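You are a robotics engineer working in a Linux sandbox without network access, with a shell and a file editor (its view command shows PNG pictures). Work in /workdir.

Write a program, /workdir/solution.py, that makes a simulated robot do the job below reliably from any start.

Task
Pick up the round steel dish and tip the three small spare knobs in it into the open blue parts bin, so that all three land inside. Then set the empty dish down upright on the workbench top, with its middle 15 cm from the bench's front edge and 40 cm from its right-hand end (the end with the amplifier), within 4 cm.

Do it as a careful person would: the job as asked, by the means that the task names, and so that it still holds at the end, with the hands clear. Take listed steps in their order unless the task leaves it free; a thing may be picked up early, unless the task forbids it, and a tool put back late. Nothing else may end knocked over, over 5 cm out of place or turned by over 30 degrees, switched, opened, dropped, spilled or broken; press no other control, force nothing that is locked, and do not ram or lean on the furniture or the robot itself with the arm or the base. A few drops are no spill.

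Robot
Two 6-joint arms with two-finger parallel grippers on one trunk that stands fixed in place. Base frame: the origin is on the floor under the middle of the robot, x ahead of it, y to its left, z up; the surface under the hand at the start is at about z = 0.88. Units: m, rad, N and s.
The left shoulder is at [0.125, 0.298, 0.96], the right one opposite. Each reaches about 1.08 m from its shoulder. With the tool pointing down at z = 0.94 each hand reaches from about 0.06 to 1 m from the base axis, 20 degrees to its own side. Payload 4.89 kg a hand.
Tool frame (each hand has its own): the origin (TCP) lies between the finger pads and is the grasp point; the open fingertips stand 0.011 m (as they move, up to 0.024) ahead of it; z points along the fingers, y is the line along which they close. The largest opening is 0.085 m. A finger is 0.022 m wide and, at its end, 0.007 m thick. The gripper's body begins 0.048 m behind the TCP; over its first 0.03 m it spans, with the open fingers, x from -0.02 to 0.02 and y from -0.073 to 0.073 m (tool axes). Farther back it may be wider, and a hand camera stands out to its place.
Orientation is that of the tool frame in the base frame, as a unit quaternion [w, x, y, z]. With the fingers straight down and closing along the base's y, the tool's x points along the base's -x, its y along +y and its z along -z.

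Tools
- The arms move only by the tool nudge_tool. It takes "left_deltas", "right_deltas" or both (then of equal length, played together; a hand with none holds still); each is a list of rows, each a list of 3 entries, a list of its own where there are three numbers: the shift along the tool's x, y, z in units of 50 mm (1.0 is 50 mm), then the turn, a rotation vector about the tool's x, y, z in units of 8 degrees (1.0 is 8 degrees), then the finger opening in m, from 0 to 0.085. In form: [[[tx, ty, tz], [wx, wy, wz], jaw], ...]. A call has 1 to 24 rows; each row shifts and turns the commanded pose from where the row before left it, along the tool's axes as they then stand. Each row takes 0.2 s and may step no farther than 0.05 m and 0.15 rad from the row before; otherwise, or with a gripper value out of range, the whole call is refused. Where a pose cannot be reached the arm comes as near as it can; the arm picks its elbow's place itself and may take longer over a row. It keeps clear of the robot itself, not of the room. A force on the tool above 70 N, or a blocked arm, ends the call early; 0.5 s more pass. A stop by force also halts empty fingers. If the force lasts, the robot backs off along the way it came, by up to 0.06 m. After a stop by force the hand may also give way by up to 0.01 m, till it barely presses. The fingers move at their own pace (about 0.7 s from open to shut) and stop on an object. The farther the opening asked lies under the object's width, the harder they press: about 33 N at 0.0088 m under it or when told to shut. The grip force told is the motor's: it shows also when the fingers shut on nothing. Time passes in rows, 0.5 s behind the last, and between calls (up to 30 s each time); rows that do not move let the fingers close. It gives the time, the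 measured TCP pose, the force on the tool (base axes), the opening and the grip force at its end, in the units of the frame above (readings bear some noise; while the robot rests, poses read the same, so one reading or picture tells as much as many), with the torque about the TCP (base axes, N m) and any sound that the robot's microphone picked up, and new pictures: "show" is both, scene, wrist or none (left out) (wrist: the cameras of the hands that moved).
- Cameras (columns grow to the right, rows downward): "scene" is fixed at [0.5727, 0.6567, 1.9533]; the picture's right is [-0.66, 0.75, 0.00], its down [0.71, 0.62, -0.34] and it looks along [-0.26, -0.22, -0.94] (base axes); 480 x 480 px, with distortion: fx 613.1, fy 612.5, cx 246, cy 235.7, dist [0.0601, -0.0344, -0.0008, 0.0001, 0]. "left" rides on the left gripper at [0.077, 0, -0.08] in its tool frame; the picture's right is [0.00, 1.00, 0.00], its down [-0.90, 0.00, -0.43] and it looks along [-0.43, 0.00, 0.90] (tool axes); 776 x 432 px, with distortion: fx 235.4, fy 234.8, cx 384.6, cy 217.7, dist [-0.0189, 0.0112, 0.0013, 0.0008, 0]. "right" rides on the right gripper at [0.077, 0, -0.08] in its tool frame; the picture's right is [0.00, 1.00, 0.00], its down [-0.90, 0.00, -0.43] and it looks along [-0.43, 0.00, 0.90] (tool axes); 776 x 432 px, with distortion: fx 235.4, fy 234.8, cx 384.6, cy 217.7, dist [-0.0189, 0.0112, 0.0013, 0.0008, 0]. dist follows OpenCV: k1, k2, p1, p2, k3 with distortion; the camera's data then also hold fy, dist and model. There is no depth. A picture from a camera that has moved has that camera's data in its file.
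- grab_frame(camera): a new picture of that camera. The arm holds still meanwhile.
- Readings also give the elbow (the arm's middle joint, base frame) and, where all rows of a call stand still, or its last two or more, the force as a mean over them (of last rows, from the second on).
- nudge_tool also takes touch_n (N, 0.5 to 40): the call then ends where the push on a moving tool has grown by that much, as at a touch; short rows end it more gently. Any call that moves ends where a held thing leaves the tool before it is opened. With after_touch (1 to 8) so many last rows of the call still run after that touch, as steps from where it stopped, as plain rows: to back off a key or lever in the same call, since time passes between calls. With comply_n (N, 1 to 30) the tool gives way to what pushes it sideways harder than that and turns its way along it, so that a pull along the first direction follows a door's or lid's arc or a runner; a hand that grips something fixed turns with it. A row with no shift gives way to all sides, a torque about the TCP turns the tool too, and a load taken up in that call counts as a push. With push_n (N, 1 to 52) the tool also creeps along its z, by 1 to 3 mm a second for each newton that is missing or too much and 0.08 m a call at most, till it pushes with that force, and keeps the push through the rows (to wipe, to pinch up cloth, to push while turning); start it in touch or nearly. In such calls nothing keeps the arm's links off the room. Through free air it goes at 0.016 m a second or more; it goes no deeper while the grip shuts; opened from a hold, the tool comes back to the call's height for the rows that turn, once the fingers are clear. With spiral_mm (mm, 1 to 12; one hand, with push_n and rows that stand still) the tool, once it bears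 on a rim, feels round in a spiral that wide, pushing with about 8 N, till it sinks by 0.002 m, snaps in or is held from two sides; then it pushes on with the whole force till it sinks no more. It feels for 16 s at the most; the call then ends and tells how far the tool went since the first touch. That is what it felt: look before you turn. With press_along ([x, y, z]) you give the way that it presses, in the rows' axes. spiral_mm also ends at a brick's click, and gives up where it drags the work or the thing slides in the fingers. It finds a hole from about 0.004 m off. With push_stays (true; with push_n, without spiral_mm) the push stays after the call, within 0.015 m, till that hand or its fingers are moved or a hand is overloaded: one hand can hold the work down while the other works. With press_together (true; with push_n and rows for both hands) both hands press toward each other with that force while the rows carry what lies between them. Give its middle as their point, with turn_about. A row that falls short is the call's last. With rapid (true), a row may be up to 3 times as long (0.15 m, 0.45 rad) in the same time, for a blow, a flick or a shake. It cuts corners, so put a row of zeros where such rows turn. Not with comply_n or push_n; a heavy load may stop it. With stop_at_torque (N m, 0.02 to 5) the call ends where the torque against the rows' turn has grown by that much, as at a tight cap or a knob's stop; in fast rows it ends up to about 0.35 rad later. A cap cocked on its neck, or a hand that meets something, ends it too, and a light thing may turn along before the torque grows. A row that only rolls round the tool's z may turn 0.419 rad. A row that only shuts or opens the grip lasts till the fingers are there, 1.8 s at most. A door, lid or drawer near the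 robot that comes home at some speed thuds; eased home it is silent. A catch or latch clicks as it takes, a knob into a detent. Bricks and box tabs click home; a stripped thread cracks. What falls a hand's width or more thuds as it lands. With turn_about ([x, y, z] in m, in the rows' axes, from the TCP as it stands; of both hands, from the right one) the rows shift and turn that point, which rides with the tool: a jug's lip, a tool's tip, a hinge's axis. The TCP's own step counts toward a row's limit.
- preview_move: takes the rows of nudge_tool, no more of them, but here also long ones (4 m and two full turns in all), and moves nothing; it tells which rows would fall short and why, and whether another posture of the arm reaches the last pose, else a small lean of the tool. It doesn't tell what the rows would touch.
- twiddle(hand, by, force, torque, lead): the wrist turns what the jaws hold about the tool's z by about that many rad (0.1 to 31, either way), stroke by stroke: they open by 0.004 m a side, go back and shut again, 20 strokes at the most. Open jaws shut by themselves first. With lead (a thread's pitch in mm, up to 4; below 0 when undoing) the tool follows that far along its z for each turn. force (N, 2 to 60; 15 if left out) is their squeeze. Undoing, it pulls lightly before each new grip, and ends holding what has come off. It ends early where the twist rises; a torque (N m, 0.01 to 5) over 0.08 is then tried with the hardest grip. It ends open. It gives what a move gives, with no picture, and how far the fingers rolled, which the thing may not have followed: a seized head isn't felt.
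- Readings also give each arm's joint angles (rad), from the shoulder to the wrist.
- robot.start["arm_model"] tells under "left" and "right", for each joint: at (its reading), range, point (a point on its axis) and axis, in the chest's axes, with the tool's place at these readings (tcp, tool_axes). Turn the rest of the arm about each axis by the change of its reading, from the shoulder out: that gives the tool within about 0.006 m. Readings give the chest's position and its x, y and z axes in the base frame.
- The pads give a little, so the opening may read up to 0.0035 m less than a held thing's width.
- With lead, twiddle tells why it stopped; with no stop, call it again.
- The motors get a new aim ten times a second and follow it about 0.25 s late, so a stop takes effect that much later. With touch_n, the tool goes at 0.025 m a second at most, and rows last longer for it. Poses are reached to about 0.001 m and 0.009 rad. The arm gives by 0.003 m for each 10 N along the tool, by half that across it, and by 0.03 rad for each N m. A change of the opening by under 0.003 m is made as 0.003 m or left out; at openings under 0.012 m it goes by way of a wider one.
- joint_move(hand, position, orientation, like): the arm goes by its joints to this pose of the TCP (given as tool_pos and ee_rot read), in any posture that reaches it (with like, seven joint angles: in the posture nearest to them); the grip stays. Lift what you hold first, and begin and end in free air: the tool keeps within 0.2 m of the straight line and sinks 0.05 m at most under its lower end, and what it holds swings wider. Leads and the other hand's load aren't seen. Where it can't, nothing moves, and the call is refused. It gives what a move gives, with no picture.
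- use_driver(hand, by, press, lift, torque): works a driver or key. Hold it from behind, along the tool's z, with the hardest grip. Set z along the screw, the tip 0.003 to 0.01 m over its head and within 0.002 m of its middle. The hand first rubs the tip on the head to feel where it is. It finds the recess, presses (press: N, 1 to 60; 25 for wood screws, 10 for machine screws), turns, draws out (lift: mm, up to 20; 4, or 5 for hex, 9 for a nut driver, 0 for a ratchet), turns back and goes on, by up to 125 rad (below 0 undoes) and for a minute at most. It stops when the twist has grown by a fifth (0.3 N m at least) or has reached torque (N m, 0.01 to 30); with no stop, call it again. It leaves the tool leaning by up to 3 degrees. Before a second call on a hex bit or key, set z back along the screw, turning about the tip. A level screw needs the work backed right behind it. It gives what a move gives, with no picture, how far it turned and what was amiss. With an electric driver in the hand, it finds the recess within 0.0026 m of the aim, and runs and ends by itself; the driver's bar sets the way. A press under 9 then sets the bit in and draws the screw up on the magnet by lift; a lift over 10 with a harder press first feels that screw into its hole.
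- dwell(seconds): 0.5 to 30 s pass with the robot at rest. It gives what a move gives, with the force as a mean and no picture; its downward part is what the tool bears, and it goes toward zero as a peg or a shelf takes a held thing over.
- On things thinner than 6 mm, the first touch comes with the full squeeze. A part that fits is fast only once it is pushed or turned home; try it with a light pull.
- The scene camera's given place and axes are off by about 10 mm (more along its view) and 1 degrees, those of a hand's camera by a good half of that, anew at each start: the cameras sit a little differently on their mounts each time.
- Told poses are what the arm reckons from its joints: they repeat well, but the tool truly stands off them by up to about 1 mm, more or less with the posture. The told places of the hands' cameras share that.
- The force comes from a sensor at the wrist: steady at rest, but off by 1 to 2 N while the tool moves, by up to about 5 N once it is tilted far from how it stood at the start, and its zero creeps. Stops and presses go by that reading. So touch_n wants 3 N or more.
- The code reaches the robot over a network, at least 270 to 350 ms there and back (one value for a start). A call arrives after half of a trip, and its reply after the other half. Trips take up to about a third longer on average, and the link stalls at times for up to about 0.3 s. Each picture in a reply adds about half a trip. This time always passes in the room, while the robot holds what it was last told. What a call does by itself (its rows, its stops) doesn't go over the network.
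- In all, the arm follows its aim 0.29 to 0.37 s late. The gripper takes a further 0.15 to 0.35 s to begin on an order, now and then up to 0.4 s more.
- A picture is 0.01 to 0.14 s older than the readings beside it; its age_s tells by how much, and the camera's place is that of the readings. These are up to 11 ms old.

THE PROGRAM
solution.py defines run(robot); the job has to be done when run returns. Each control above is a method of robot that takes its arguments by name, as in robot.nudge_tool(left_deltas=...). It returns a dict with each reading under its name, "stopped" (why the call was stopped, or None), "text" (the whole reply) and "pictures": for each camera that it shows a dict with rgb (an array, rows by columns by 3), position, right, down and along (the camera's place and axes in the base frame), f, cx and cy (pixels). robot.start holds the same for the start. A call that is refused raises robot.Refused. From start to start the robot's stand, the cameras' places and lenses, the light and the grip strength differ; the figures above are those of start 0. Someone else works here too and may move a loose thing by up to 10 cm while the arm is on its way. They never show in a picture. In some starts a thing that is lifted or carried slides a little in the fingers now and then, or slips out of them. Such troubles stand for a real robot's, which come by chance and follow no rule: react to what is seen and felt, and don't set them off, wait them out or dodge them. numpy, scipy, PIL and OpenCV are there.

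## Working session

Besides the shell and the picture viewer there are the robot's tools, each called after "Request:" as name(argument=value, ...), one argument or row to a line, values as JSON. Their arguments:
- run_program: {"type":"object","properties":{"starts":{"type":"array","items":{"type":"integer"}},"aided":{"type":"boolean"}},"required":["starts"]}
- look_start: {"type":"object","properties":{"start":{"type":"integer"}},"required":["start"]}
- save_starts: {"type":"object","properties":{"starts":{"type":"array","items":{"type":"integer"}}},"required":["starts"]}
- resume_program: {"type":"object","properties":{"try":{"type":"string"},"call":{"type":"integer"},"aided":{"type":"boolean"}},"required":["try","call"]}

Start 0 reads:
time_s: 0.0
left_tool_pos: [0.3604, 0.4299, 1.3036]
left_ee_rot: [-0.001, 0.0, 1.0, 0.001]
left_force: [0.0, 0.0, 0.0]
left_wrist_torque: [0.0, 0.0, 0.0]
left_opening: 0.0853
left_grip_force: 0.2
left_joint angles: [-0.494, -0.412, 0.0, 1.457, 1.047, 1.573, -0.494]
left_elbow: [-0.0861, 0.333, 1.3501]
right_tool_pos: [0.3827, 0.0659, 1.2657]
right_ee_rot: [0.0, 0.0, 1.0, 0.0]
right_force: [0.0, 0.0, 0.0]
right_wrist_torque: [0.0, 0.0, 0.0]
right_opening: 0.0853
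right_grip_force: 0.0
right_joint angles: [0.752, 0.236, 0.0, 0.984, 1.22, 1.571, 0.754]
right_elbow: [0.1281, -0.3469, 1.3731]
chest position: [-0.0001, -0.0, 0.96]
chest axes: [[1.0, -0.0002, 0.0], [0.0002, 1.0, 0.0], [0.0, 0.0, 1.0]]
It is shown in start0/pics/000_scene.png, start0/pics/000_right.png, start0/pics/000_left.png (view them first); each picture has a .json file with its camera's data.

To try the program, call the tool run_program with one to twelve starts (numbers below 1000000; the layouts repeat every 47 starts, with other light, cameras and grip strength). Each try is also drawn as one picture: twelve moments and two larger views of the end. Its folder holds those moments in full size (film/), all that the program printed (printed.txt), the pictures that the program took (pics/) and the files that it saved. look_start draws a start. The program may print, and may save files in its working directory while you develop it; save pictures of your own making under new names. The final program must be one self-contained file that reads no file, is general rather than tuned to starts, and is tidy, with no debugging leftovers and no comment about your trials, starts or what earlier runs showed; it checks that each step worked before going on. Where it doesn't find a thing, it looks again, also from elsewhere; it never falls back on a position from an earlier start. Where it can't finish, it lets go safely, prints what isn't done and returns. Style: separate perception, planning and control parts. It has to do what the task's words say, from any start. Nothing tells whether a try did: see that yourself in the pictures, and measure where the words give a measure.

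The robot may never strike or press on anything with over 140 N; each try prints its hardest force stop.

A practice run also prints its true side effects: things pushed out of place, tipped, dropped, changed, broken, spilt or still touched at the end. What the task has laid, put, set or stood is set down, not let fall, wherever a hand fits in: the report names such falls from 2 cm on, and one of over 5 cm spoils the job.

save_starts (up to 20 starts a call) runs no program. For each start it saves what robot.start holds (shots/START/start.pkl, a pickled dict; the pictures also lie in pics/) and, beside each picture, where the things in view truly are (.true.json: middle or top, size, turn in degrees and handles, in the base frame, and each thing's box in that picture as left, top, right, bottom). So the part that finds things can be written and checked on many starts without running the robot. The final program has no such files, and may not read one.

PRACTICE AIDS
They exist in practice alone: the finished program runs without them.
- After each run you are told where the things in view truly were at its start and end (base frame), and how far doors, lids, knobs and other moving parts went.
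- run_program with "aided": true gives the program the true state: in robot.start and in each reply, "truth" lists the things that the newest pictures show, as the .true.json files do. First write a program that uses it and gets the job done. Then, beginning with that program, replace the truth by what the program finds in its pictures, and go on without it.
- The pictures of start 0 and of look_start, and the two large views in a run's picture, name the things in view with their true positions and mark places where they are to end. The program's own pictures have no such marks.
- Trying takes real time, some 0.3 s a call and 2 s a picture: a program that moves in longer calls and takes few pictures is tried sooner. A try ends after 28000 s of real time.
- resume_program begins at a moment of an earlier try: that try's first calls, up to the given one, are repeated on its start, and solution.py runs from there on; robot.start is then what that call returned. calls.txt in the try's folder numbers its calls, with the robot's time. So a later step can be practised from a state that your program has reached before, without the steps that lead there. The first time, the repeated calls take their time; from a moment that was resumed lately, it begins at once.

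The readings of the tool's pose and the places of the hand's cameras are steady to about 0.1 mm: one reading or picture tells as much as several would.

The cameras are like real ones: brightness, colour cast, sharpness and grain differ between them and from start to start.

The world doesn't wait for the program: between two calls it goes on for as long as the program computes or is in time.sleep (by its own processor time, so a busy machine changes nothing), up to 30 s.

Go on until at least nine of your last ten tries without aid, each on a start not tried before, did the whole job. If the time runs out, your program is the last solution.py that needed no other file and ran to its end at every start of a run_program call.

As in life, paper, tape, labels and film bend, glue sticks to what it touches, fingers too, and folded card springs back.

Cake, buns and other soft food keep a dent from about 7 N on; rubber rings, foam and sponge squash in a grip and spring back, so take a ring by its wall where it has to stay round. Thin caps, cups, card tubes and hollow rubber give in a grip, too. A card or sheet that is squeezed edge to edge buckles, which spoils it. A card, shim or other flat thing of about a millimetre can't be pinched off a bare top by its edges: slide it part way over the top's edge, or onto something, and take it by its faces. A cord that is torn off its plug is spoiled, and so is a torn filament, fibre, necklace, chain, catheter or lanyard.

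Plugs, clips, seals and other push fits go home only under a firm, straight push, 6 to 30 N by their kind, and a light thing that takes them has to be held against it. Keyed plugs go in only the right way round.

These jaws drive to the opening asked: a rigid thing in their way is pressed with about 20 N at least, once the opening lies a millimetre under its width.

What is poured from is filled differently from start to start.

```bash
cd /workdir; ls -laR . | head -50; for f in start0/pics/*.json; do echo $f; cat $f; echo; done; nproc; python3 -c "import cv2, numpy, scipy; print(cv2.__version__, numpy.__version__, scipy.__version__)"
```

```text
.:
total 16
drwxr-xr-x  4 agent agent 4096 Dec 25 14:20 .
drwxr-xr-x 22 root  root  4096 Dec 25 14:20 ..
drwxr-xr-x  2 agent agent 4096 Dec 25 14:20 pics
drwxr-xr-x  3 agent agent 4096 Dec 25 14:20 start0

./pics:
total 8
drwxr-xr-x 2 agent agent 4096 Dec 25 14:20 .
drwxr-xr-x 4 agent agent 4096 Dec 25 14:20 ..

./start0:
total 12
drwxr-xr-x 3 agent agent 4096 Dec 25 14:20 .
drwxr-xr-x 4 agent agent 4096 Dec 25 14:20 ..
drwxr-xr-x 2 agent agent 4096 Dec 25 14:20 pics

./start0/pics:
total 1364
drwxr-xr-x 2 agent agent   4096 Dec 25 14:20 .
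drwxr-xr-x 3 agent agent   4096 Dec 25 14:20 ..
-rw-r--r-- 1 agent agent    273 Jan  1  1970 000_left.json
-rw-r--r-- 1 agent agent 504797 Jan  1  1970 000_left.png
-rw-r--r-- 1 agent agent    275 Jan  1  1970 000_right.json
-rw-r--r-- 1 agent agent 497974 Jan  1  1970 000_right.png
-rw-r--r-- 1 agent agent    276 Jan  1  1970 000_scene.json
-rw-r--r-- 1 agent agent 368458 Jan  1  1970 000_scene.png
start0/pics/000_left.json
{"position": [0.2852, 0.4296, 1.3838], "right": [-0.0014, 1.0, 0.0004], "down": [0.9029, 0.0011, 0.4299], "along": [0.4299, 0.0009, -0.9029], "f": 235.4, "cx": 384.6, "cy": 217.7, "fy": 234.8, "dist": [-0.0189, 0.0112, 0.0013, 0.0008, 0], "model": "radial", "age_s": 0.029}
start0/pics/000_right.json
{"position": [0.3058, 0.0654, 1.3449], "right": [-0.0001, 1.0, -0.0013], "down": [0.9023, 0.0006, 0.4311], "along": [0.4311, -0.0011, -0.9023], "f": 235.4, "cx": 384.6, "cy": 217.7, "fy": 234.8, "dist": [-0.0189, 0.0112, 0.0013, 0.0008, 0], "model": "radial", "age_s": 0.047}
start0/pics/000_scene.json
{"position": [0.5727, 0.6567, 1.9533], "right": [-0.6598, 0.7515, 0.0], "down": [0.7066, 0.6204, -0.3404], "along": [-0.2558, -0.2246, -0.9403], "f": 613.1, "cx": 246.0, "cy": 235.7, "fy": 612.5, "dist": [0.0601, -0.0344, -0.0008, 0.0001, 0], "model": "radial", "age_s": 0.04}
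2
4.12.0 2.3.5 1.16.1
```

View /workdir/start0/pics/000_scene.png

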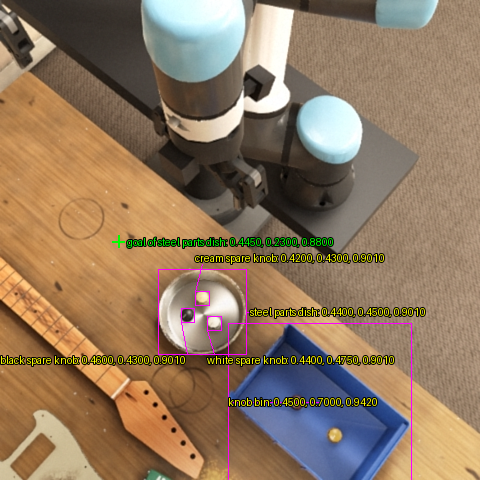

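View /workdir/start0/pics/000_right.png

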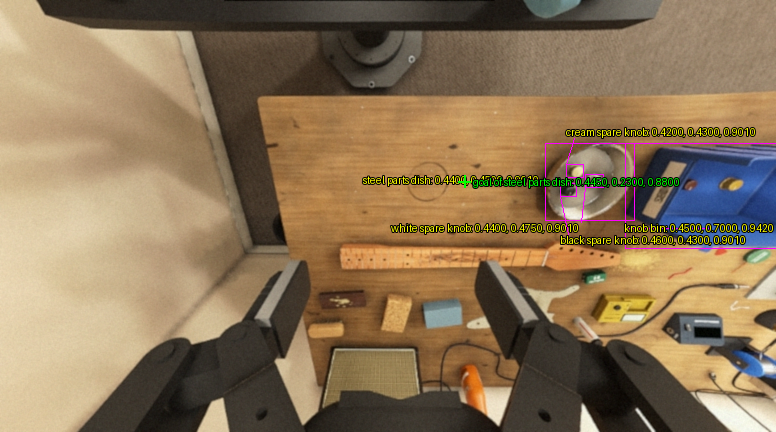

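View /workdir/start0/pics/000_left.png

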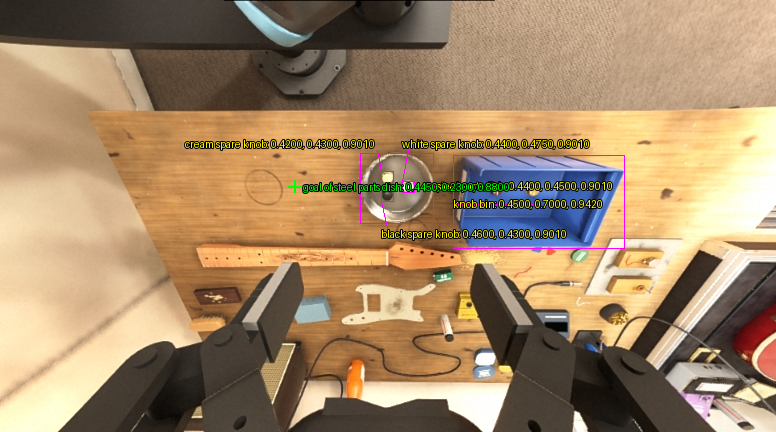

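Request:
save_starts(
  starts=[0,1,2,3,4,5,6,7,8,9,10,11,12,13,14,15,16,17,18,19],
)

```text
shots/0: start.pkl, pics/000_scene.true.json, pics/000_right.true.json, pics/000_left.true.json
shots/1: start.pkl, pics/000_scene.true.json, pics/000_right.true.json, pics/000_left.true.json
shots/2: start.pkl, pics/000_scene.true.json, pics/000_right.true.json, pics/000_left.true.json
shots/3: start.pkl, pics/000_scene.true.json, pics/000_right.true.json, pics/000_left.true.json
shots/4: start.pkl, pics/000_scene.true.json, pics/000_right.true.json, pics/000_left.true.json
shots/5: start.pkl, pics/000_scene.true.json, pics/000_right.true.json, pics/000_left.true.json
shots/6: start.pkl, pics/000_scene.true.json, pics/000_right.true.json, pics/000_left.true.json
shots/7: start.pkl, pics/000_scene.true.json, pics/000_right.true.json, pics/000_left.true.json
shots/8: start.pkl, pics/000_scene.true.json, pics/000_right.true.json, pics/000_left.true.json
shots/9: start.pkl, pics/000_scene.true.json, pics/000_right.true.json, pics/000_left.true.json
shots/10: start.pkl, pics/000_scene.true.json, pics/000_right.true.json, pics/000_left.true.json
shots/11: start.pkl, pics/000_scene.true.json, pics/000_right.true.json, pics/000_left.true.json
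shots/12: start.pkl, pics/000_scene.true.json, pics/000_right.true.json, pics/000_left.true.json
shots/13: start.pkl, pics/000_scene.true.json, pics/000_right.true.json, pics/000_left.true.json
shots/14: start.pkl, pics/000_scene.true.json, pics/000_right.true.json, pics/000_left.true.json
shots/15: start.pkl, pics/000_scene.true.json, pics/000_right.true.json, pics/000_left.true.json
shots/16: start.pkl, pics/000_scene.true.json, pics/000_right.true.json, pics/000_left.true.json
shots/17: start.pkl, pics/000_scene.true.json, pics/000_right.true.json, pics/000_left.true.json
shots/18: start.pkl, pics/000_scene.true.json, pics/000_right.true.json, pics/000_left.true.json
shots/19: start.pkl, pics/000_scene.true.json, pics/000_right.true.json, pics/000_left.true.json
```

```bash
cd /workdir; ls -R shots/0; cat shots/0/pics/*.true.json; python3 -c "
import pickle
d=pickle.load(open('shots/0/start.pkl','rb'))
for k,v in d.items():
    if k=='pictures':
        for c,p in v.items(): print(c,{a:(b if a!='rgb' else b.shape) for a,b in p.items()})
    else: print(k,repr(v))
"
```

```text
shots/0:
pics
start.pkl

shots/0/pics:
000_left.json
000_left.png
000_left.true.json
000_right.json
000_right.png
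000_right.true.json
000_scene.json
000_scene.png
000_scene.true.json
{"time_s": 0.0, "things": [{"name": "steel parts dish", "centre": [0.44, 0.45, 0.901], "size": [0.15, 0.146, 0.042], "yaw": -90.0, "tilt": 0, "foot_top_z": [0.88, 0.922], "box": [360, 153, 433, 223]}, {"name": "knob bin", "centre": [0.45, 0.7, 0.942], "size": [0.15, 0.235, 0.125], "yaw": 0.0, "tilt": 0, "foot_top_z": [0.88, 1.005], "handles": [[0.45, 0.585, 0.945]], "box": [453, 155, 624, 248]}, {"name": "white spare knob", "centre": [0.44, 0.475, 0.901], "size": [0.025, 0.025, 0.014], "yaw": -90.0, "tilt": 0, "foot_top_z": [0.894, 0.908], "box": [402, 181, 414, 192]}, {"name": "black spare knob", "centre": [0.46, 0.43, 0.901], "size": [0.025, 0.025, 0.014], "yaw": -90.0, "tilt": 0, "foot_top_z": [0.894, 0.908], "box": [381, 189, 393, 201]}, {"name": "cream spare knob", "centre": [0.42, 0.43, 0.901], "size": [0.025, 0.025, 0.014], "yaw": -90.0, "tilt": 0, "foot_top_z": [0.894, 0.908], "box": [381, 171, 393, 183]}, {"name": "workbench top", "top": [0.735, 0.56, 0.88], "size": [1.44, 0.87], "yaw": -90.0}]}{"time_s": 0.0, "things": [{"name": "steel parts dish", "centre": [0.44, 0.45, 0.901], "size": [0.15, 0.146, 0.042], "yaw": -90.0, "tilt": 0, "foot_top_z": [0.88, 0.922], "box": [545, 143, 634, 220]}, {"name": "knob bin", "centre": [0.45, 0.7, 0.942], "size": [0.15, 0.235, 0.125], "yaw": 0.0, "tilt": 0, "foot_top_z": [0.88, 1.005], "handles": [[0.45, 0.585, 0.945]], "box": [625, 143, 793, 248]}, {"name": "white spare knob", "centre": [0.44, 0.475, 0.901], "size": [0.025, 0.025, 0.014], "yaw": -90.0, "tilt": 0, "foot_top_z": [0.894, 0.908], "box": [585, 174, 603, 187]}, {"name": "black spare knob", "centre": [0.46, 0.43, 0.901], "size": [0.025, 0.025, 0.014], "yaw": -90.0, "tilt": 0, "foot_top_z": [0.894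, 0.908], "box": [560, 183, 576, 196]}, {"name": "cream spare knob", "centre": [0.42, 0.43, 0.901], "size": [0.025, 0.025, 0.014], "yaw": -90.0, "tilt": 0, "foot_top_z": [0.894, 0.908], "box": [566, 164, 583, 177]}, {"name": "workbench top", "top": [0.735, 0.56, 0.88], "size": [1.44, 0.87], "yaw": -90.0}]}{"time_s": 0.0, "things": [{"name": "steel parts dish", "centre": [0.44, 0.45, 0.901], "size": [0.15, 0.146, 0.042], "yaw": -90.0, "tilt": 0, "foot_top_z": [0.88, 0.922], "box": [158, 269, 246, 354]}, {"name": "knob bin", "centre": [0.45, 0.7, 0.942], "size": [0.15, 0.235, 0.125], "yaw": 0.0, "tilt": 0, "foot_top_z": [0.88, 1.005], "handles": [[0.45, 0.585, 0.945]], "box": [228, 323, 411, 483]}, {"name": "white spare knob", "centre": [0.44, 0.475, 0.901], "size": [0.025, 0.025, 0.014], "yaw": -90.0, "tilt": 0, "foot_top_z": [0.894, 0.908], "box": [207, 316, 221, 330]}, {"name": "black spare knob", "centre": [0.46, 0.43, 0.901], "size": [0.025, 0.025, 0.014], "yaw": -90.0, "tilt": 0, "foot_top_z": [0.894, 0.908], "box": [181, 308, 194, 322]}, {"name": "cream spare knob", "centre": [0.42, 0.43, 0.901], "size": [0.025, 0.025, 0.014], "yaw": -90.0, "tilt": 0, "foot_top_z": [0.894, 0.908], "box": [195, 291, 209, 305]}, {"name": "workbench top", "top": [0.735, 0.56, 0.88], "size": [1.44, 0.87], "yaw": -90.0}]}stopped None
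text 'time_s: 0.0\nleft_tool_pos: [0.3604, 0.4299, 1.3036]\nleft_ee_rot: [-0.001, 0.0, 1.0, 0.001]\nleft_force: [0.0, 0.0, 0.0]\nleft_wrist_torque: [0.0, 0.0, 0.0]\nleft_opening: 0.0853\nleft_grip_force: 0.2\nleft_joint angles: [-0.494, -0.412, 0.0, 1.457, 1.047, 1.573, -0.494]\nleft_elbow: [-0.0861, 0.333, 1.3501]\nright_tool_pos: [0.3827, 0.0659, 1.2657]\nright_ee_rot: [0.0, 0.0, 1.0, 0.0]\nright_force: [0.0, 0.0, 0.0]\nright_wrist_torque: [0.0, 0.0, 0.0]\nright_opening: 0.0853\nright_grip_force: 0.0\nright_joint angles: [0.752, 0.236, 0.0, 0.984, 1.22, 1.571, 0.754]\nright_elbow: [0.1281, -0.3469, 1.3731]\nchest position: [-0.0001, -0.0, 0.96]\nchest axes: [[1.0, -0.0002, 0.0], [0.0002, 1.0, 0.0], [0.0, 0.0, 1.0]]'
time_s 0.0
left_tool_pos [0.3604, 0.4299, 1.3036]
left_ee_rot [-0.001, 0.0, 1.0, 0.001]
left_force [0.0, 0.0, 0.0]
left_wrist_torque [0.0, 0.0, 0.0]
left_opening 0.0853
left_grip_force 0.2
left_joint angles [-0.494, -0.412, 0.0, 1.457, 1.047, 1.573, -0.494]
left_elbow [-0.0861, 0.333, 1.3501]
right_tool_pos [0.3827, 0.0659, 1.2657]
right_ee_rot [0.0, 0.0, 1.0, 0.0]
right_force [0.0, 0.0, 0.0]
right_wrist_torque [0.0, 0.0, 0.0]
right_opening 0.0853
right_grip_force 0.0
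right_joint angles [0.752, 0.236, 0.0, 0.984, 1.22, 1.571, 0.754]
right_elbow [0.1281, -0.3469, 1.3731]
chest position [-0.0001, -0.0, 0.96]
chest axes [[1.0, -0.0002, 0.0], [0.0002, 1.0, 0.0], [0.0, 0.0, 1.0]]
scene {'position': array([0.5727, 0.6567, 1.9533]), 'right': array([-0.6598,  0.7515,  0.    ]), 'down': array([ 0.7066,  0.6204, -0.3404]), 'along': array([-0.2558, -0.2246, -0.9403]), 'f': 613.1, 'cx': 246.0, 'cy': 235.7, 'fy': 612.5, 'dist': array([ 0.0601, -0.0344, -0.0008,  0.0001,  0.    ]), 'model': 'radial', 'age_s': 0.04, 'rgb': (480, 480, 3)}
right {'position': array([0.3058, 0.0654, 1.3449]), 'right': array([-1.0e-04,  1.0e+00, -1.3e-03]), 'down': array([9.023e-01, 6.000e-04, 4.311e-01]), 'along': array([ 0.4311, -0.0011, -0.9023]), 'f': 235.4, 'cx': 384.6, 'cy': 217.7, 'fy': 234.8, 'dist': array([-0.0189,  0.0112,  0.0013,  0.0008,  0.    ]), 'model': 'radial', 'age_s': 0.047, 'rgb': (432, 776, 3)}
left {'position': array([0.2852, 0.4296, 1.3838]), 'right': array([-1.4e-03,  1.0e+00,  4.0e-04]), 'down': array([0.9029, 0.0011, 0.4299]), 'along': array([ 4.299e-01,  9.000e-04, -9.029e-01]), 'f': 235.4, 'cx': 384.6, 'cy': 217.7, 'fy': 234.8, 'dist': array([-0.0189,  0.0112,  0.0013,  0.0008,  0.    ]), 'model': 'radial', 'age_s': 0.029, 'rgb': (432, 776, 3)}
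arm_model {'left': {'at': [-0.49393, -0.41137, 0.0, 1.45822, 1.04667, 1.57272, -0.4934], 'range': [[-2.96706, 2.96706], [-1.65806, 1.95477], [0.0, 0.0], [0.03491, 2.86234], [-1.15192, 4.76475], [-2.96706, 2.96706], [-3.05433, 3.05433]], 'point': [[0.06, 0.42, 0.0], [0.1254, 0.2985, 0.0], [0.1254, 0.2985, 0.0], [-0.0863, 0.3333, 0.3896], [0.2126, 0.4942, 0.5857], [0.2728, 0.3824, 0.5857], [0.3607, 0.43, 0.4856]], 'axis': [[0.0, 0.0, -1.0], [-0.4741, 0.8804, 0.0], [0.0, 0.0, 0.0], [-0.4741, 0.8804, 0.0], [0.4741, -0.8804, 0.0], [0.8804, 0.4741, -0.0002], [0.0011, -0.0017, 1.0]], 'slides': [False, False, False, False, False, False, False], 'tcp': [0.3606, 0.4302, 0.3436], 'tool_axes': [[-1.0, -0.0007, 0.0011], [-0.0007, 1.0, 0.0017], [-0.0011, 0.0017, -1.0]]}, 'right': {'at': [0.75311, 0.23614, 0.0, 0.98402, 1.22068, 1.5708, 0.75346], 'range': [[-2.96706, 2.96706], [-1.65806, 1.95477], [0.0, 0.0], [0.03491, 2.86234], [-1.15192, 4.76475], [-2.96706, 2.96706], [-3.05433, 3.05433]], 'point': [[0.06, -0.42, 0.0], [-0.0344, -0.3193, 0.0], [-0.0344, -0.3193, 0.0], [0.1278, -0.3469, 0.4132], [0.3964, -0.0951, 0.5478], [0.3095, -0.0024, 0.5478], [0.3825, 0.066, 0.4479]], 'axis': [[0.0, 0.0, 1.0], [-0.6839, 0.7296, 0.0], [0.0, 0.0, 0.0], [-0.6839, 0.7296, 0.0], [0.6839, -0.7296, 0.0], [-0.7296, -0.6839, -0.0004], [0.0003, 0.0003, -1.0]], 'slides': [False, False, False, False, False, False, False], 'tcp': [0.3825, 0.066, 0.3058], 'tool_axes': [[-1.0, 0.0003, -0.0003], [0.0003, 1.0, 0.0003], [0.0003, 0.0003, -1.0]]}}
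```

Request:
save_starts(
  starts=[20,21,22,23,24,25,26,27,28,29],
)

```text
shots/20: start.pkl, pics/000_scene.true.json, pics/000_right.true.json, pics/000_left.true.json
shots/21: start.pkl, pics/000_scene.true.json, pics/000_right.true.json, pics/000_left.true.json
shots/22: start.pkl, pics/000_scene.true.json, pics/000_right.true.json, pics/000_left.true.json
shots/23: start.pkl, pics/000_scene.true.json, pics/000_right.true.json, pics/000_left.true.json
shots/24: start.pkl, pics/000_scene.true.json, pics/000_right.true.json, pics/000_left.true.json
shots/25: start.pkl, pics/000_scene.true.json, pics/000_right.true.json, pics/000_left.true.json
shots/26: start.pkl, pics/000_scene.true.json, pics/000_right.true.json, pics/000_left.true.json
shots/27: start.pkl, pics/000_scene.true.json, pics/000_right.true.json, pics/000_left.true.json
shots/28: start.pkl, pics/000_scene.true.json, pics/000_right.true.json, pics/000_left.true.json
shots/29: start.pkl, pics/000_scene.true.json, pics/000_right.true.json, pics/000_left.true.json
```

```bash
cd /workdir; mkdir -p dev; cat > dev/summ.py <<'E'
import pickle, json, glob, sys, numpy as np, cv2
ids=sorted(int(p.split('/')[1]) for p in glob.glob('shots/*'))
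for s in ids:
    d=pickle.load(open(f'shots/{s}/start.pkl','rb'))
    T={}
    for c in ('scene','left','right'):
        for t in json.load(open(f'shots/{s}/pics/000_{c}.true.json'))['things']: T[t['name']]=t
    print(s,'L',d['left_tool_pos'],d['left_ee_rot'],'R',d['right_tool_pos'],d['right_ee_rot'], d['chest position'])
    for k,t in T.items(): print('    ',k,t.get('centre',t.get('top')),t['size'],t['yaw'],t.get('foot_top_z',''))
E
python3 dev/summ.py
```

```text
0 L [0.3604, 0.4299, 1.3036] [-0.001, 0.0, 1.0, 0.001] R [0.3827, 0.0659, 1.2657] [0.0, 0.0, 1.0, 0.0] [-0.0001, -0.0, 0.96]
     steel parts dish [0.44, 0.45, 0.901] [0.15, 0.146, 0.042] -90.0 [0.88, 0.922]
     knob bin [0.45, 0.7, 0.942] [0.15, 0.235, 0.125] 0.0 [0.88, 1.005]
     white spare knob [0.44, 0.475, 0.901] [0.025, 0.025, 0.014] -90.0 [0.894, 0.908]
     black spare knob [0.46, 0.43, 0.901] [0.025, 0.025, 0.014] -90.0 [0.894, 0.908]
     cream spare knob [0.42, 0.43, 0.901] [0.025, 0.025, 0.014] -90.0 [0.894, 0.908]
     workbench top [0.735, 0.56, 0.88] [1.44, 0.87] -90.0 
1 L [0.3386, 0.1891, 1.3219] [0.0, 0.0, 1.0, 0.0] R [0.3437, -0.1799, 1.3368] [0.0, 0.0, 1.0, 0.0] [-0.0, 0.0002, 0.96]
     steel parts dish [0.771, 0.007, 0.901] [0.15, 0.146, 0.042] -135.0 [0.88, 0.922]
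     knob bin [0.955, 0.177, 0.942] [0.15, 0.235, 0.125] -45.0 [0.88, 1.005]
     white spare knob [0.788, 0.025, 0.901] [0.025, 0.025, 0.014] -135.0 [0.894, 0.908]
     black spare knob [0.771, -0.021, 0.901] [0.025, 0.025, 0.014] -135.0 [0.894, 0.908]
     cream spare knob [0.742, 0.007, 0.901] [0.025, 0.025, 0.014] -135.0 [0.894, 0.908]
     workbench top [1.057, -0.124, 0.88] [1.44, 0.87] -135.0 
2 L [0.4326, 0.1946, 1.2659] [0.0, 0.0, 1.0, 0.0] R [0.3752, -0.1001, 1.3293] [0.0, 0.0, 1.0, 0.0] [0.0001, -0.0, 0.9599]
     steel parts dish [0.735, 0.043, 0.901] [0.15, 0.146, 0.042] -135.0 [0.88, 0.922]
     knob bin [0.919, 0.212, 0.942] [0.15, 0.235, 0.125] -45.0 [0.88, 1.005]
     white spare knob [0.753, 0.06, 0.901] [0.025, 0.025, 0.014] -135.0 [0.894, 0.908]
     black spare knob [0.735, 0.014, 0.901] [0.025, 0.025, 0.014] -135.0 [0.894, 0.908]
     cream spare knob [0.707, 0.043, 0.901] [0.025, 0.025, 0.014] -135.0 [0.894, 0.908]
     workbench top [1.022, -0.088, 0.88] [1.44, 0.87] -135.0 
3 L [0.2311, 0.3117, 1.3507] [0.0, 0.0, 1.0, 0.0] R [0.3878, 0.0054, 1.2658] [0.0, 0.0, 1.0, 0.0] [0.0001, 0.0001, 0.9601]
     steel parts dish [0.44, 0.5, 0.901] [0.15, 0.146, 0.042] -90.0 [0.88, 0.922]
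     knob bin [0.45, 0.75, 0.942] [0.15, 0.235, 0.125] 0.0 [0.88, 1.005]
     white spare knob [0.44, 0.525, 0.901] [0.025, 0.025, 0.014] -90.0 [0.894, 0.908]
     black spare knob [0.46, 0.48, 0.901] [0.025, 0.025, 0.014] -90.0 [0.894, 0.908]
     cream spare knob [0.42, 0.48, 0.901] [0.025, 0.025, 0.014] -90.0 [0.894, 0.908]
     workbench top [0.735, 0.61, 0.88] [1.44, 0.87] -90.0 
4 L [0.3618, 0.1403, 1.2661] [0.0, 0.0, 1.0, 0.0] R [0.3721, -0.1119, 1.2653] [0.0, 0.0, 1.0, 0.0] [0.0, -0.0001, 0.9601]
     steel parts dish [0.7, 0.007, 0.901] [0.15, 0.146, 0.042] -135.0 [0.88, 0.922]
     knob bin [0.884, 0.177, 0.942] [0.15, 0.235, 0.125] -45.0 [0.88, 1.005]
     white spare knob [0.718, 0.025, 0.901] [0.025, 0.025, 0.014] -135.0 [0.894, 0.908]
     black spare knob [0.7, -0.021, 0.901] [0.025, 0.025, 0.014] -135.0 [0.894, 0.908]
     cream spare knob [0.672, 0.007, 0.901] [0.025, 0.025, 0.014] -135.0 [0.894, 0.908]
     workbench top [0.986, -0.124, 0.88] [1.44, 0.87] -135.0 
5 L [0.2664, 0.3924, 1.3408] [0.0, 0.0, 1.0, 0.0] R [0.388, 0.0083, 1.3119] [0.002, 0.0, 1.0, 0.001] [0.0001, 0.0001, 0.9602]
     steel parts dish [0.44, 0.45, 0.901] [0.15, 0.146, 0.042] -90.0 [0.88, 0.922]
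     knob bin [0.45, 0.7, 0.942] [0.15, 0.235, 0.125] 0.0 [0.88, 1.005]
     white spare knob [0.44, 0.475, 0.901] [0.025, 0.025, 0.014] -90.0 [0.894, 0.908]
     black spare knob [0.46, 0.43, 0.901] [0.025, 0.025, 0.014] -90.0 [0.894, 0.908]
     cream spare knob [0.42, 0.43, 0.901] [0.025, 0.025, 0.014] -90.0 [0.894, 0.908]
     workbench top [0.735, 0.56, 0.88] [1.44, 0.87] -90.0 
6 L [0.361, 0.1429, 1.3305] [0.0, 0.0, 1.0, 0.0] R [0.3633, -0.1369, 1.3407] [0.0, -0.001, 1.0, 0.0] [0.0, 0.0001, 0.9598]
     steel parts dish [0.771, 0.007, 0.901] [0.15, 0.146, 0.042] -135.0 [0.88, 0.922]
     knob bin [0.955, 0.177, 0.942] [0.15, 0.235, 0.125] -45.0 [0.88, 1.005]
     white spare knob [0.788, 0.025, 0.901] [0.025, 0.025, 0.014] -135.0 [0.894, 0.908]
     black spare knob [0.771, -0.021, 0.901] [0.025, 0.025, 0.014] -135.0 [0.894, 0.908]
     cream spare knob [0.742, 0.007, 0.901] [0.025, 0.025, 0.014] -135.0 [0.894, 0.908]
     workbench top [1.057, -0.124, 0.88] [1.44, 0.87] -135.0 
7 L [0.4257, 0.2098, 1.2666] [0.001, 0.0, 1.0, 0.0] R [0.3676, -0.1251, 1.2955] [0.0, 0.0, 1.0, 0.0] [-0.0, -0.0, 0.96]
     steel parts dish [0.735, 0.042, 0.901] [0.15, 0.146, 0.042] -135.0 [0.88, 0.922]
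     knob bin [0.919, 0.212, 0.942] [0.15, 0.235, 0.125] -45.0 [0.88, 1.005]
     white spare knob [0.753, 0.06, 0.901] [0.025, 0.025, 0.014] -135.0 [0.894, 0.908]
     black spare knob [0.735, 0.014, 0.901] [0.025, 0.025, 0.014] -135.0 [0.894, 0.908]
     cream spare knob [0.707, 0.042, 0.901] [0.025, 0.025, 0.014] -135.0 [0.894, 0.908]
     workbench top [1.022, -0.088, 0.88] [1.44, 0.87] -135.0 
8 L [0.3824, 0.4109, 1.2949] [0.0, 0.0, 1.0, 0.0] R [0.3877, 0.0071, 1.2658] [0.0, 0.0, 1.0, 0.0] [-0.0001, -0.0001, 0.9599]
     steel parts dish [0.44, 0.5, 0.901] [0.15, 0.146, 0.042] -90.0 [0.88, 0.922]
     knob bin [0.45, 0.75, 0.942] [0.15, 0.235, 0.125] 0.0 [0.88, 1.005]
     white spare knob [0.44, 0.525, 0.901] [0.025, 0.025, 0.014] -90.0 [0.894, 0.908]
     black spare knob [0.46, 0.48, 0.901] [0.025, 0.025, 0.014] -90.0 [0.894, 0.908]
     cream spare knob [0.42, 0.48, 0.901] [0.025, 0.025, 0.014] -90.0 [0.894, 0.908]
     workbench top [0.735, 0.61, 0.88] [1.44, 0.87] -90.0 
9 L [0.3632, 0.1355, 1.265] [-0.001, 0.0, 1.0, 0.0] R [0.3485, -0.1702, 1.2967] [0.0, 0.0, 1.0, 0.0] [0.0001, 0.0001, 0.9601]
     steel parts dish [0.7, 0.007, 0.901] [0.15, 0.146, 0.042] -135.0 [0.88, 0.922]
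     knob bin [0.884, 0.177, 0.942] [0.15, 0.235, 0.125] -45.0 [0.88, 1.005]
     white spare knob [0.718, 0.025, 0.901] [0.025, 0.025, 0.014] -135.0 [0.894, 0.908]
     black spare knob [0.7, -0.021, 0.901] [0.025, 0.025, 0.014] -135.0 [0.894, 0.908]
     cream spare knob [0.672, 0.007, 0.901] [0.025, 0.025, 0.014] -135.0 [0.894, 0.908]
     workbench top [0.986, -0.124, 0.88] [1.44, 0.87] -135.0 
10 L [0.2403, 0.3049, 1.3707] [0.0, 0.0, 1.0, 0.001] R [0.3876, 0.0008, 1.2664] [0.0, 0.0, 1.0, 0.0] [0.0001, -0.0001, 0.9599]
     steel parts dish [0.44, 0.45, 0.901] [0.15, 0.146, 0.042] -90.0 [0.88, 0.922]
     knob bin [0.45, 0.7, 0.942] [0.15, 0.235, 0.125] 0.0 [0.88, 1.005]
     white spare knob [0.44, 0.475, 0.901] [0.025, 0.025, 0.014] -90.0 [0.894, 0.908]
     black spare knob [0.46, 0.43, 0.901] [0.025, 0.025, 0.014] -90.0 [0.894, 0.908]
     cream spare knob [0.42, 0.43, 0.901] [0.025, 0.025, 0.014] -90.0 [0.894, 0.908]
     workbench top [0.735, 0.56, 0.88] [1.44, 0.87] -90.0 
11 L [0.3418, 0.1838, 1.2908] [0.0, 0.001, 1.0, 0.0] R [0.3629, -0.1365, 1.2659] [0.0, 0.001, 1.0, 0.0] [0.0, -0.0, 0.96]
     steel parts dish [0.771, 0.007, 0.901] [0.15, 0.146, 0.042] -135.0 [0.88, 0.922]
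     knob bin [0.955, 0.177, 0.942] [0.15, 0.235, 0.125] -45.0 [0.88, 1.005]
     white spare knob [0.788, 0.025, 0.901] [0.025, 0.025, 0.014] -135.0 [0.894, 0.908]
     black spare knob [0.771, -0.021, 0.901] [0.025, 0.025, 0.014] -135.0 [0.894, 0.908]
     cream spare knob [0.742, 0.007, 0.901] [0.025, 0.025, 0.014] -135.0 [0.894, 0.908]
     workbench top [1.057, -0.124, 0.88] [1.44, 0.87] -135.0 
12 L [0.3511, 0.1646, 1.2945] [0.001, 0.0, 1.0, 0.0] R [0.3529, -0.1615, 1.3264] [0.0, 0.0, 1.0, 0.001] [-0.0001, 0.0, 0.96]
     steel parts dish [0.735, 0.043, 0.901] [0.15, 0.146, 0.042] -135.0 [0.88, 0.922]
     knob bin [0.919, 0.212, 0.942] [0.15, 0.235, 0.125] -45.0 [0.88, 1.005]
     white spare knob [0.753, 0.06, 0.901] [0.025, 0.025, 0.014] -135.0 [0.894, 0.908]
     black spare knob [0.735, 0.014, 0.901] [0.025, 0.025, 0.014] -135.0 [0.894, 0.908]
     cream spare knob [0.707, 0.043, 0.901] [0.025, 0.025, 0.014] -135.0 [0.894, 0.908]
     workbench top [1.022, -0.088, 0.88] [1.44, 0.87] -135.0 
13 L [0.3075, 0.3616, 1.3901] [0.0, 0.001, 1.0, 0.0] R [0.3854, 0.0396, 1.3081] [0.0, 0.0, 1.0, 0.0] [-0.0001, -0.0, 0.96]
     steel parts dish [0.44, 0.5, 0.901] [0.15, 0.146, 0.042] -90.0 [0.88, 0.922]
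     knob bin [0.45, 0.75, 0.942] [0.15, 0.235, 0.125] 0.0 [0.88, 1.005]
     white spare knob [0.44, 0.525, 0.901] [0.025, 0.025, 0.014] -90.0 [0.894, 0.908]
     black spare knob [0.46, 0.48, 0.901] [0.025, 0.025, 0.014] -90.0 [0.894, 0.908]
     cream spare knob [0.42, 0.48, 0.901] [0.025, 0.025, 0.014] -90.0 [0.894, 0.908]
     workbench top [0.735, 0.61, 0.88] [1.44, 0.87] -90.0 
14 L [0.3639, 0.1357, 1.266] [0.0, 0.0, 1.0, 0.0] R [0.427, -0.2075, 1.2654] [0.0, 0.001, 1.0, 0.0] [-0.0, -0.0003, 0.9599]
     steel parts dish [0.7, 0.007, 0.901] [0.15, 0.146, 0.042] -135.0 [0.88, 0.922]
     knob bin [0.884, 0.177, 0.942] [0.15, 0.235, 0.125] -45.0 [0.88, 1.005]
     white spare knob [0.718, 0.025, 0.901] [0.025, 0.025, 0.014] -135.0 [0.894, 0.908]
     black spare knob [0.7, -0.021, 0.901] [0.025, 0.025, 0.014] -135.0 [0.894, 0.908]
     cream spare knob [0.672, 0.007, 0.901] [0.025, 0.025, 0.014] -135.0 [0.894, 0.908]
     workbench top [0.986, -0.124, 0.88] [1.44, 0.87] -135.0 
15 L [0.2189, 0.3202, 1.2917] [0.001, 0.0, 1.0, 0.001] R [0.384, 0.0547, 1.2659] [0.0, 0.0, 1.0, 0.0] [-0.0, -0.0002, 0.96]
     steel parts dish [0.44, 0.45, 0.901] [0.15, 0.146, 0.042] -90.0 [0.88, 0.922]
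     knob bin [0.45, 0.7, 0.942] [0.15, 0.235, 0.125] 0.0 [0.88, 1.005]
     white spare knob [0.44, 0.475, 0.901] [0.025, 0.025, 0.014] -90.0 [0.894, 0.908]
     black spare knob [0.46, 0.43, 0.901] [0.025, 0.025, 0.014] -90.0 [0.894, 0.908]
     cream spare knob [0.42, 0.43, 0.901] [0.025, 0.025, 0.014] -90.0 [0.894, 0.908]
     workbench top [0.735, 0.56, 0.88] [1.44, 0.87] -90.0 
16 L [0.3607, 0.142, 1.2868] [0.0, 0.0, 1.0, 0.0] R [0.4259, -0.2092, 1.2659] [0.0, 0.0, 1.0, 0.0] [0.0001, -0.0001, 0.96]
     steel parts dish [0.771, 0.007, 0.901] [0.15, 0.146, 0.042] -135.0 [0.88, 0.922]
     knob bin [0.955, 0.177, 0.942] [0.15, 0.235, 0.125] -45.0 [0.88, 1.005]
     white spare knob [0.788, 0.025, 0.901] [0.025, 0.025, 0.014] -135.0 [0.894, 0.908]
     black spare knob [0.771, -0.021, 0.901] [0.025, 0.025, 0.014] -135.0 [0.894, 0.908]
     cream spare knob [0.742, 0.007, 0.901] [0.025, 0.025, 0.014] -135.0 [0.894, 0.908]
     workbench top [1.057, -0.124, 0.88] [1.44, 0.87] -135.0 
17 L [0.3624, 0.1387, 1.266] [0.0, 0.0, 1.0, 0.0] R [0.3628, -0.1368, 1.2653] [-0.001, 0.0, 1.0, -0.001] [0.0001, 0.0001, 0.96]
     steel parts dish [0.735, 0.042, 0.901] [0.15, 0.146, 0.042] -135.0 [0.88, 0.922]
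     knob bin [0.919, 0.212, 0.942] [0.15, 0.235, 0.125] -45.0 [0.88, 1.005]
     white spare knob [0.753, 0.06, 0.901] [0.025, 0.025, 0.014] -135.0 [0.894, 0.908]
     black spare knob [0.735, 0.014, 0.901] [0.025, 0.025, 0.014] -135.0 [0.894, 0.908]
     cream spare knob [0.707, 0.042, 0.901] [0.025, 0.025, 0.014] -135.0 [0.894, 0.908]
     workbench top [1.022, -0.088, 0.88] [1.44, 0.87] -135.0 
18 L [0.238, 0.3063, 1.37] [0.0, -0.001, 1.0, 0.0] R [0.3867, 0.0334, 1.2651] [-0.001, 0.001, 1.0, -0.001] [0.0, 0.0001, 0.96]
     steel parts dish [0.44, 0.5, 0.901] [0.15, 0.146, 0.042] -90.0 [0.88, 0.922]
     knob bin [0.45, 0.75, 0.942] [0.15, 0.235, 0.125] 0.0 [0.88, 1.005]
     white spare knob [0.44, 0.525, 0.901] [0.025, 0.025, 0.014] -90.0 [0.894, 0.908]
     black spare knob [0.46, 0.48, 0.901] [0.025, 0.025, 0.014] -90.0 [0.894, 0.908]
     cream spare knob [0.42, 0.48, 0.901] [0.025, 0.025, 0.014] -90.0 [0.894, 0.908]
     workbench top [0.735, 0.61, 0.88] [1.44, 0.87] -90.0 
19 L [0.3474, 0.173, 1.3273] [0.0, 0.0, 1.0, 0.0] R [0.3643, -0.1332, 1.3305] [0.0, 0.0, 1.0, 0.0] [-0.0, -0.0, 0.96]
     steel parts dish [0.7, 0.007, 0.901] [0.15, 0.146, 0.042] -135.0 [0.88, 0.922]
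     knob bin [0.884, 0.177, 0.942] [0.15, 0.235, 0.125] -45.0 [0.88, 1.005]
     white spare knob [0.718, 0.025, 0.901] [0.025, 0.025, 0.014] -135.0 [0.894, 0.908]
     black spare knob [0.7, -0.021, 0.901] [0.025, 0.025, 0.014] -135.0 [0.894, 0.908]
     cream spare knob [0.672, 0.007, 0.901] [0.025, 0.025, 0.014] -135.0 [0.894, 0.908]
     workbench top [0.986, -0.124, 0.88] [1.44, 0.87] -135.0 
20 L [0.3402, 0.4453, 1.2653] [0.0, -0.001, 1.0, 0.001] R [0.3847, 0.0507, 1.3207] [0.001, 0.0, 1.0, 0.0] [-0.0001, 0.0, 0.9599]
     steel parts dish [0.44, 0.45, 0.901] [0.15, 0.146, 0.042] -90.0 [0.88, 0.922]
     knob bin [0.45, 0.7, 0.942] [0.15, 0.235, 0.125] 0.0 [0.88, 1.005]
     white spare knob [0.44, 0.475, 0.901] [0.025, 0.025, 0.014] -90.0 [0.894, 0.908]
     black spare knob [0.46, 0.43, 0.901] [0.025, 0.025, 0.014] -90.0 [0.894, 0.908]
     cream spare knob [0.42, 0.43, 0.901] [0.025, 0.025, 0.014] -90.0 [0.894, 0.908]
     workbench top [0.735, 0.56, 0.88] [1.44, 0.87] -90.0 
21 L [0.4265, 0.2072, 1.2657] [0.0, 0.0, 1.0, 0.0] R [0.4329, -0.1948, 1.2661] [0.001, 0.001, 1.0, 0.0] [-0.0001, 0.0001, 0.9599]
     steel parts dish [0.771, 0.007, 0.901] [0.15, 0.146, 0.042] -135.0 [0.88, 0.922]
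     knob bin [0.955, 0.177, 0.942] [0.15, 0.235, 0.125] -45.0 [0.88, 1.005]
     white spare knob [0.788, 0.025, 0.901] [0.025, 0.025, 0.014] -135.0 [0.894, 0.908]
     black spare knob [0.771, -0.021, 0.901] [0.025, 0.025, 0.014] -135.0 [0.894, 0.908]
     cream spare knob [0.742, 0.007, 0.901] [0.025, 0.025, 0.014] -135.0 [0.894, 0.908]
     workbench top [1.057, -0.124, 0.88] [1.44, 0.87] -135.0 
22 L [0.3504, 0.1672, 1.3229] [0.001, 0.0, 1.0, 0.0] R [0.3731, -0.1073, 1.2664] [0.001, 0.0, 1.0, 0.0] [-0.0, -0.0, 0.9602]
     steel parts dish [0.735, 0.042, 0.901] [0.15, 0.146, 0.042] -135.0 [0.88, 0.922]
     knob bin [0.919, 0.212, 0.942] [0.15, 0.235, 0.125] -45.0 [0.88, 1.005]
     white spare knob [0.753, 0.06, 0.901] [0.025, 0.025, 0.014] -135.0 [0.894, 0.908]
     black spare knob [0.735, 0.014, 0.901] [0.025, 0.025, 0.014] -135.0 [0.894, 0.908]
     cream spare knob [0.707, 0.042, 0.901] [0.025, 0.025, 0.014] -135.0 [0.894, 0.908]
     workbench top [1.022, -0.088, 0.88] [1.44, 0.87] -135.0 
23 L [0.2874, 0.3776, 1.3098] [0.001, 0.001, 1.0, 0.0] R [0.3859, 0.0434, 1.2657] [0.0, 0.001, 1.0, -0.001] [0.0, -0.0001, 0.96]
     steel parts dish [0.44, 0.5, 0.901] [0.15, 0.146, 0.042] -90.0 [0.88, 0.922]
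     knob bin [0.45, 0.75, 0.942] [0.15, 0.235, 0.125] 0.0 [0.88, 1.005]
     white spare knob [0.44, 0.525, 0.901] [0.025, 0.025, 0.014] -90.0 [0.894, 0.908]
     black spare knob [0.46, 0.48, 0.901] [0.025, 0.025, 0.014] -90.0 [0.894, 0.908]
     cream spare knob [0.42, 0.48, 0.901] [0.025, 0.025, 0.014] -90.0 [0.894, 0.908]
     workbench top [0.735, 0.61, 0.88] [1.44, 0.87] -90.0 
24 L [0.4136, 0.2314, 1.2659] [0.0, 0.0, 1.0, 0.0] R [0.3595, -0.1452, 1.2973] [0.001, 0.0, 1.0, 0.0] [0.0, -0.0001, 0.9602]
     steel parts dish [0.7, 0.007, 0.901] [0.15, 0.146, 0.042] -135.0 [0.88, 0.922]
     knob bin [0.884, 0.177, 0.942] [0.15, 0.235, 0.125] -45.0 [0.88, 1.005]
     white spare knob [0.718, 0.025, 0.901] [0.025, 0.025, 0.014] -135.0 [0.894, 0.908]
     black spare knob [0.7, -0.021, 0.901] [0.025, 0.025, 0.014] -135.0 [0.894, 0.908]
     cream spare knob [0.672, 0.007, 0.901] [0.025, 0.025, 0.014] -135.0 [0.894, 0.908]
     workbench top [0.986, -0.124, 0.88] [1.44, 0.87] -135.0 
25 L [0.3617, 0.141, 1.2658] [0.0, 0.0, 1.0, 0.0] R [0.3591, -0.1475, 1.2661] [0.001, -0.001, 1.0, 0.0] [0.0, 0.0, 0.96]
     steel parts dish [0.735, 0.042, 0.901] [0.15, 0.146, 0.042] -135.0 [0.88, 0.922]
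     knob bin [0.919, 0.212, 0.942] [0.15, 0.235, 0.125] -45.0 [0.88, 1.005]
     white spare knob [0.753, 0.06, 0.901] [0.025, 0.025, 0.014] -135.0 [0.894, 0.908]
     black spare knob [0.735, 0.014, 0.901] [0.025, 0.025, 0.014] -135.0 [0.894, 0.908]
     cream spare knob [0.707, 0.042, 0.901] [0.025, 0.025, 0.014] -135.0 [0.894, 0.908]
     workbench top [1.022, -0.088, 0.88] [1.44, 0.87] -135.0 
26 L [0.2655, 0.3931, 1.3407] [0.0, 0.0, 1.0, 0.0] R [0.3878, 0.0131, 1.3175] [0.0, 0.0, 1.0, 0.0] [-0.0001, 0.0, 0.96]
     steel parts dish [0.44, 0.5, 0.901] [0.15, 0.146, 0.042] -90.0 [0.88, 0.922]
     knob bin [0.45, 0.75, 0.942] [0.15, 0.235, 0.125] 0.0 [0.88, 1.005]
     white spare knob [0.44, 0.525, 0.901] [0.025, 0.025, 0.014] -90.0 [0.894, 0.908]
     black spare knob [0.46, 0.48, 0.901] [0.025, 0.025, 0.014] -90.0 [0.894, 0.908]
     cream spare knob [0.42, 0.48, 0.901] [0.025, 0.025, 0.014] -90.0 [0.894, 0.908]
     workbench top [0.735, 0.61, 0.88] [1.44, 0.87] -90.0 
27 L [0.3607, 0.1431, 1.2948] [0.0, 0.0, 1.0, 0.0] R [0.3541, -0.1585, 1.3392] [0.001, 0.0, 1.0, 0.001] [-0.0, 0.0002, 0.9599]
     steel parts dish [0.7, 0.007, 0.901] [0.15, 0.146, 0.042] -135.0 [0.88, 0.922]
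     knob bin [0.884, 0.177, 0.942] [0.15, 0.235, 0.125] -45.0 [0.88, 1.005]
     white spare knob [0.718, 0.025, 0.901] [0.025, 0.025, 0.014] -135.0 [0.894, 0.908]
     black spare knob [0.7, -0.021, 0.901] [0.025, 0.025, 0.014] -135.0 [0.894, 0.908]
     cream spare knob [0.672, 0.007, 0.901] [0.025, 0.025, 0.014] -135.0 [0.894, 0.908]
     workbench top [0.986, -0.124, 0.88] [1.44, 0.87] -135.0 
28 L [0.4199, 0.2209, 1.2663] [0.0, -0.001, 1.0, 0.0] R [0.3554, -0.1553, 1.3305] [0.0, 0.0, 1.0, 0.0] [-0.0, -0.0, 0.9601]
     steel parts dish [0.735, 0.043, 0.901] [0.15, 0.146, 0.042] -135.0 [0.88, 0.922]
     knob bin [0.919, 0.212, 0.942] [0.15, 0.235, 0.125] -45.0 [0.88, 1.005]
     white spare knob [0.753, 0.06, 0.901] [0.025, 0.025, 0.014] -135.0 [0.894, 0.908]
     black spare knob [0.735, 0.014, 0.901] [0.025, 0.025, 0.014] -135.0 [0.894, 0.908]
     cream spare knob [0.707, 0.043, 0.901] [0.025, 0.025, 0.014] -135.0 [0.894, 0.908]
     workbench top [1.022, -0.088, 0.88] [1.44, 0.87] -135.0 
29 L [0.2358, 0.3077, 1.3394] [0.0, 0.003, 1.0, 0.0] R [0.388, 0.0059, 1.2665] [0.001, 0.0, 1.0, 0.001] [0.0002, 0.0001, 0.9602]
     steel parts dish [0.44, 0.5, 0.901] [0.15, 0.146, 0.042] -90.0 [0.88, 0.922]
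     knob bin [0.45, 0.75, 0.942] [0.15, 0.235, 0.125] 0.0 [0.88, 1.005]
     white spare knob [0.44, 0.525, 0.901] [0.025, 0.025, 0.014] -90.0 [0.894, 0.908]
     black spare knob [0.46, 0.48, 0.901] [0.025, 0.025, 0.014] -90.0 [0.894, 0.908]
     cream spare knob [0.42, 0.48, 0.901] [0.025, 0.025, 0.014] -90.0 [0.894, 0.908]
     workbench top [0.735, 0.61, 0.88] [1.44, 0.87] -90.0 
```

```bash
cd /workdir; cat > dev/mont.py <<'E'
import pickle, sys, numpy as np, cv2
cam=sys.argv[1]; out=sys.argv[2]; cols=int(sys.argv[3]); ids=[int(a) for a in sys.argv[4:]]
ims=[]
for s in ids:
    d=pickle.load(open(f'shots/{s}/start.pkl','rb'))
    im=d['pictures'][cam]['rgb'][:,:,::-1].copy()
    cv2.putText(im,str(s),(5,25),0,0.9,(0,255,0),2)
    ims.append(im)
while len(ims)%cols: ims.append(np.zeros_like(ims[0]))
cv2.imwrite(out,np.vstack([np.hstack(ims[i:i+cols]) for i in range(0,len(ims),cols)]))
E
python3 dev/mont.py scene dev/m_scene.png 4 0 1 2 3 4 5 6 7 8 9 10 11; python3 dev/mont.py left dev/m_left.png 2 1 2 3 4 5 6;  python3 dev/mont.py right dev/m_right.png 2 1 2 3 4 5 6
```

```text
(no output)
```

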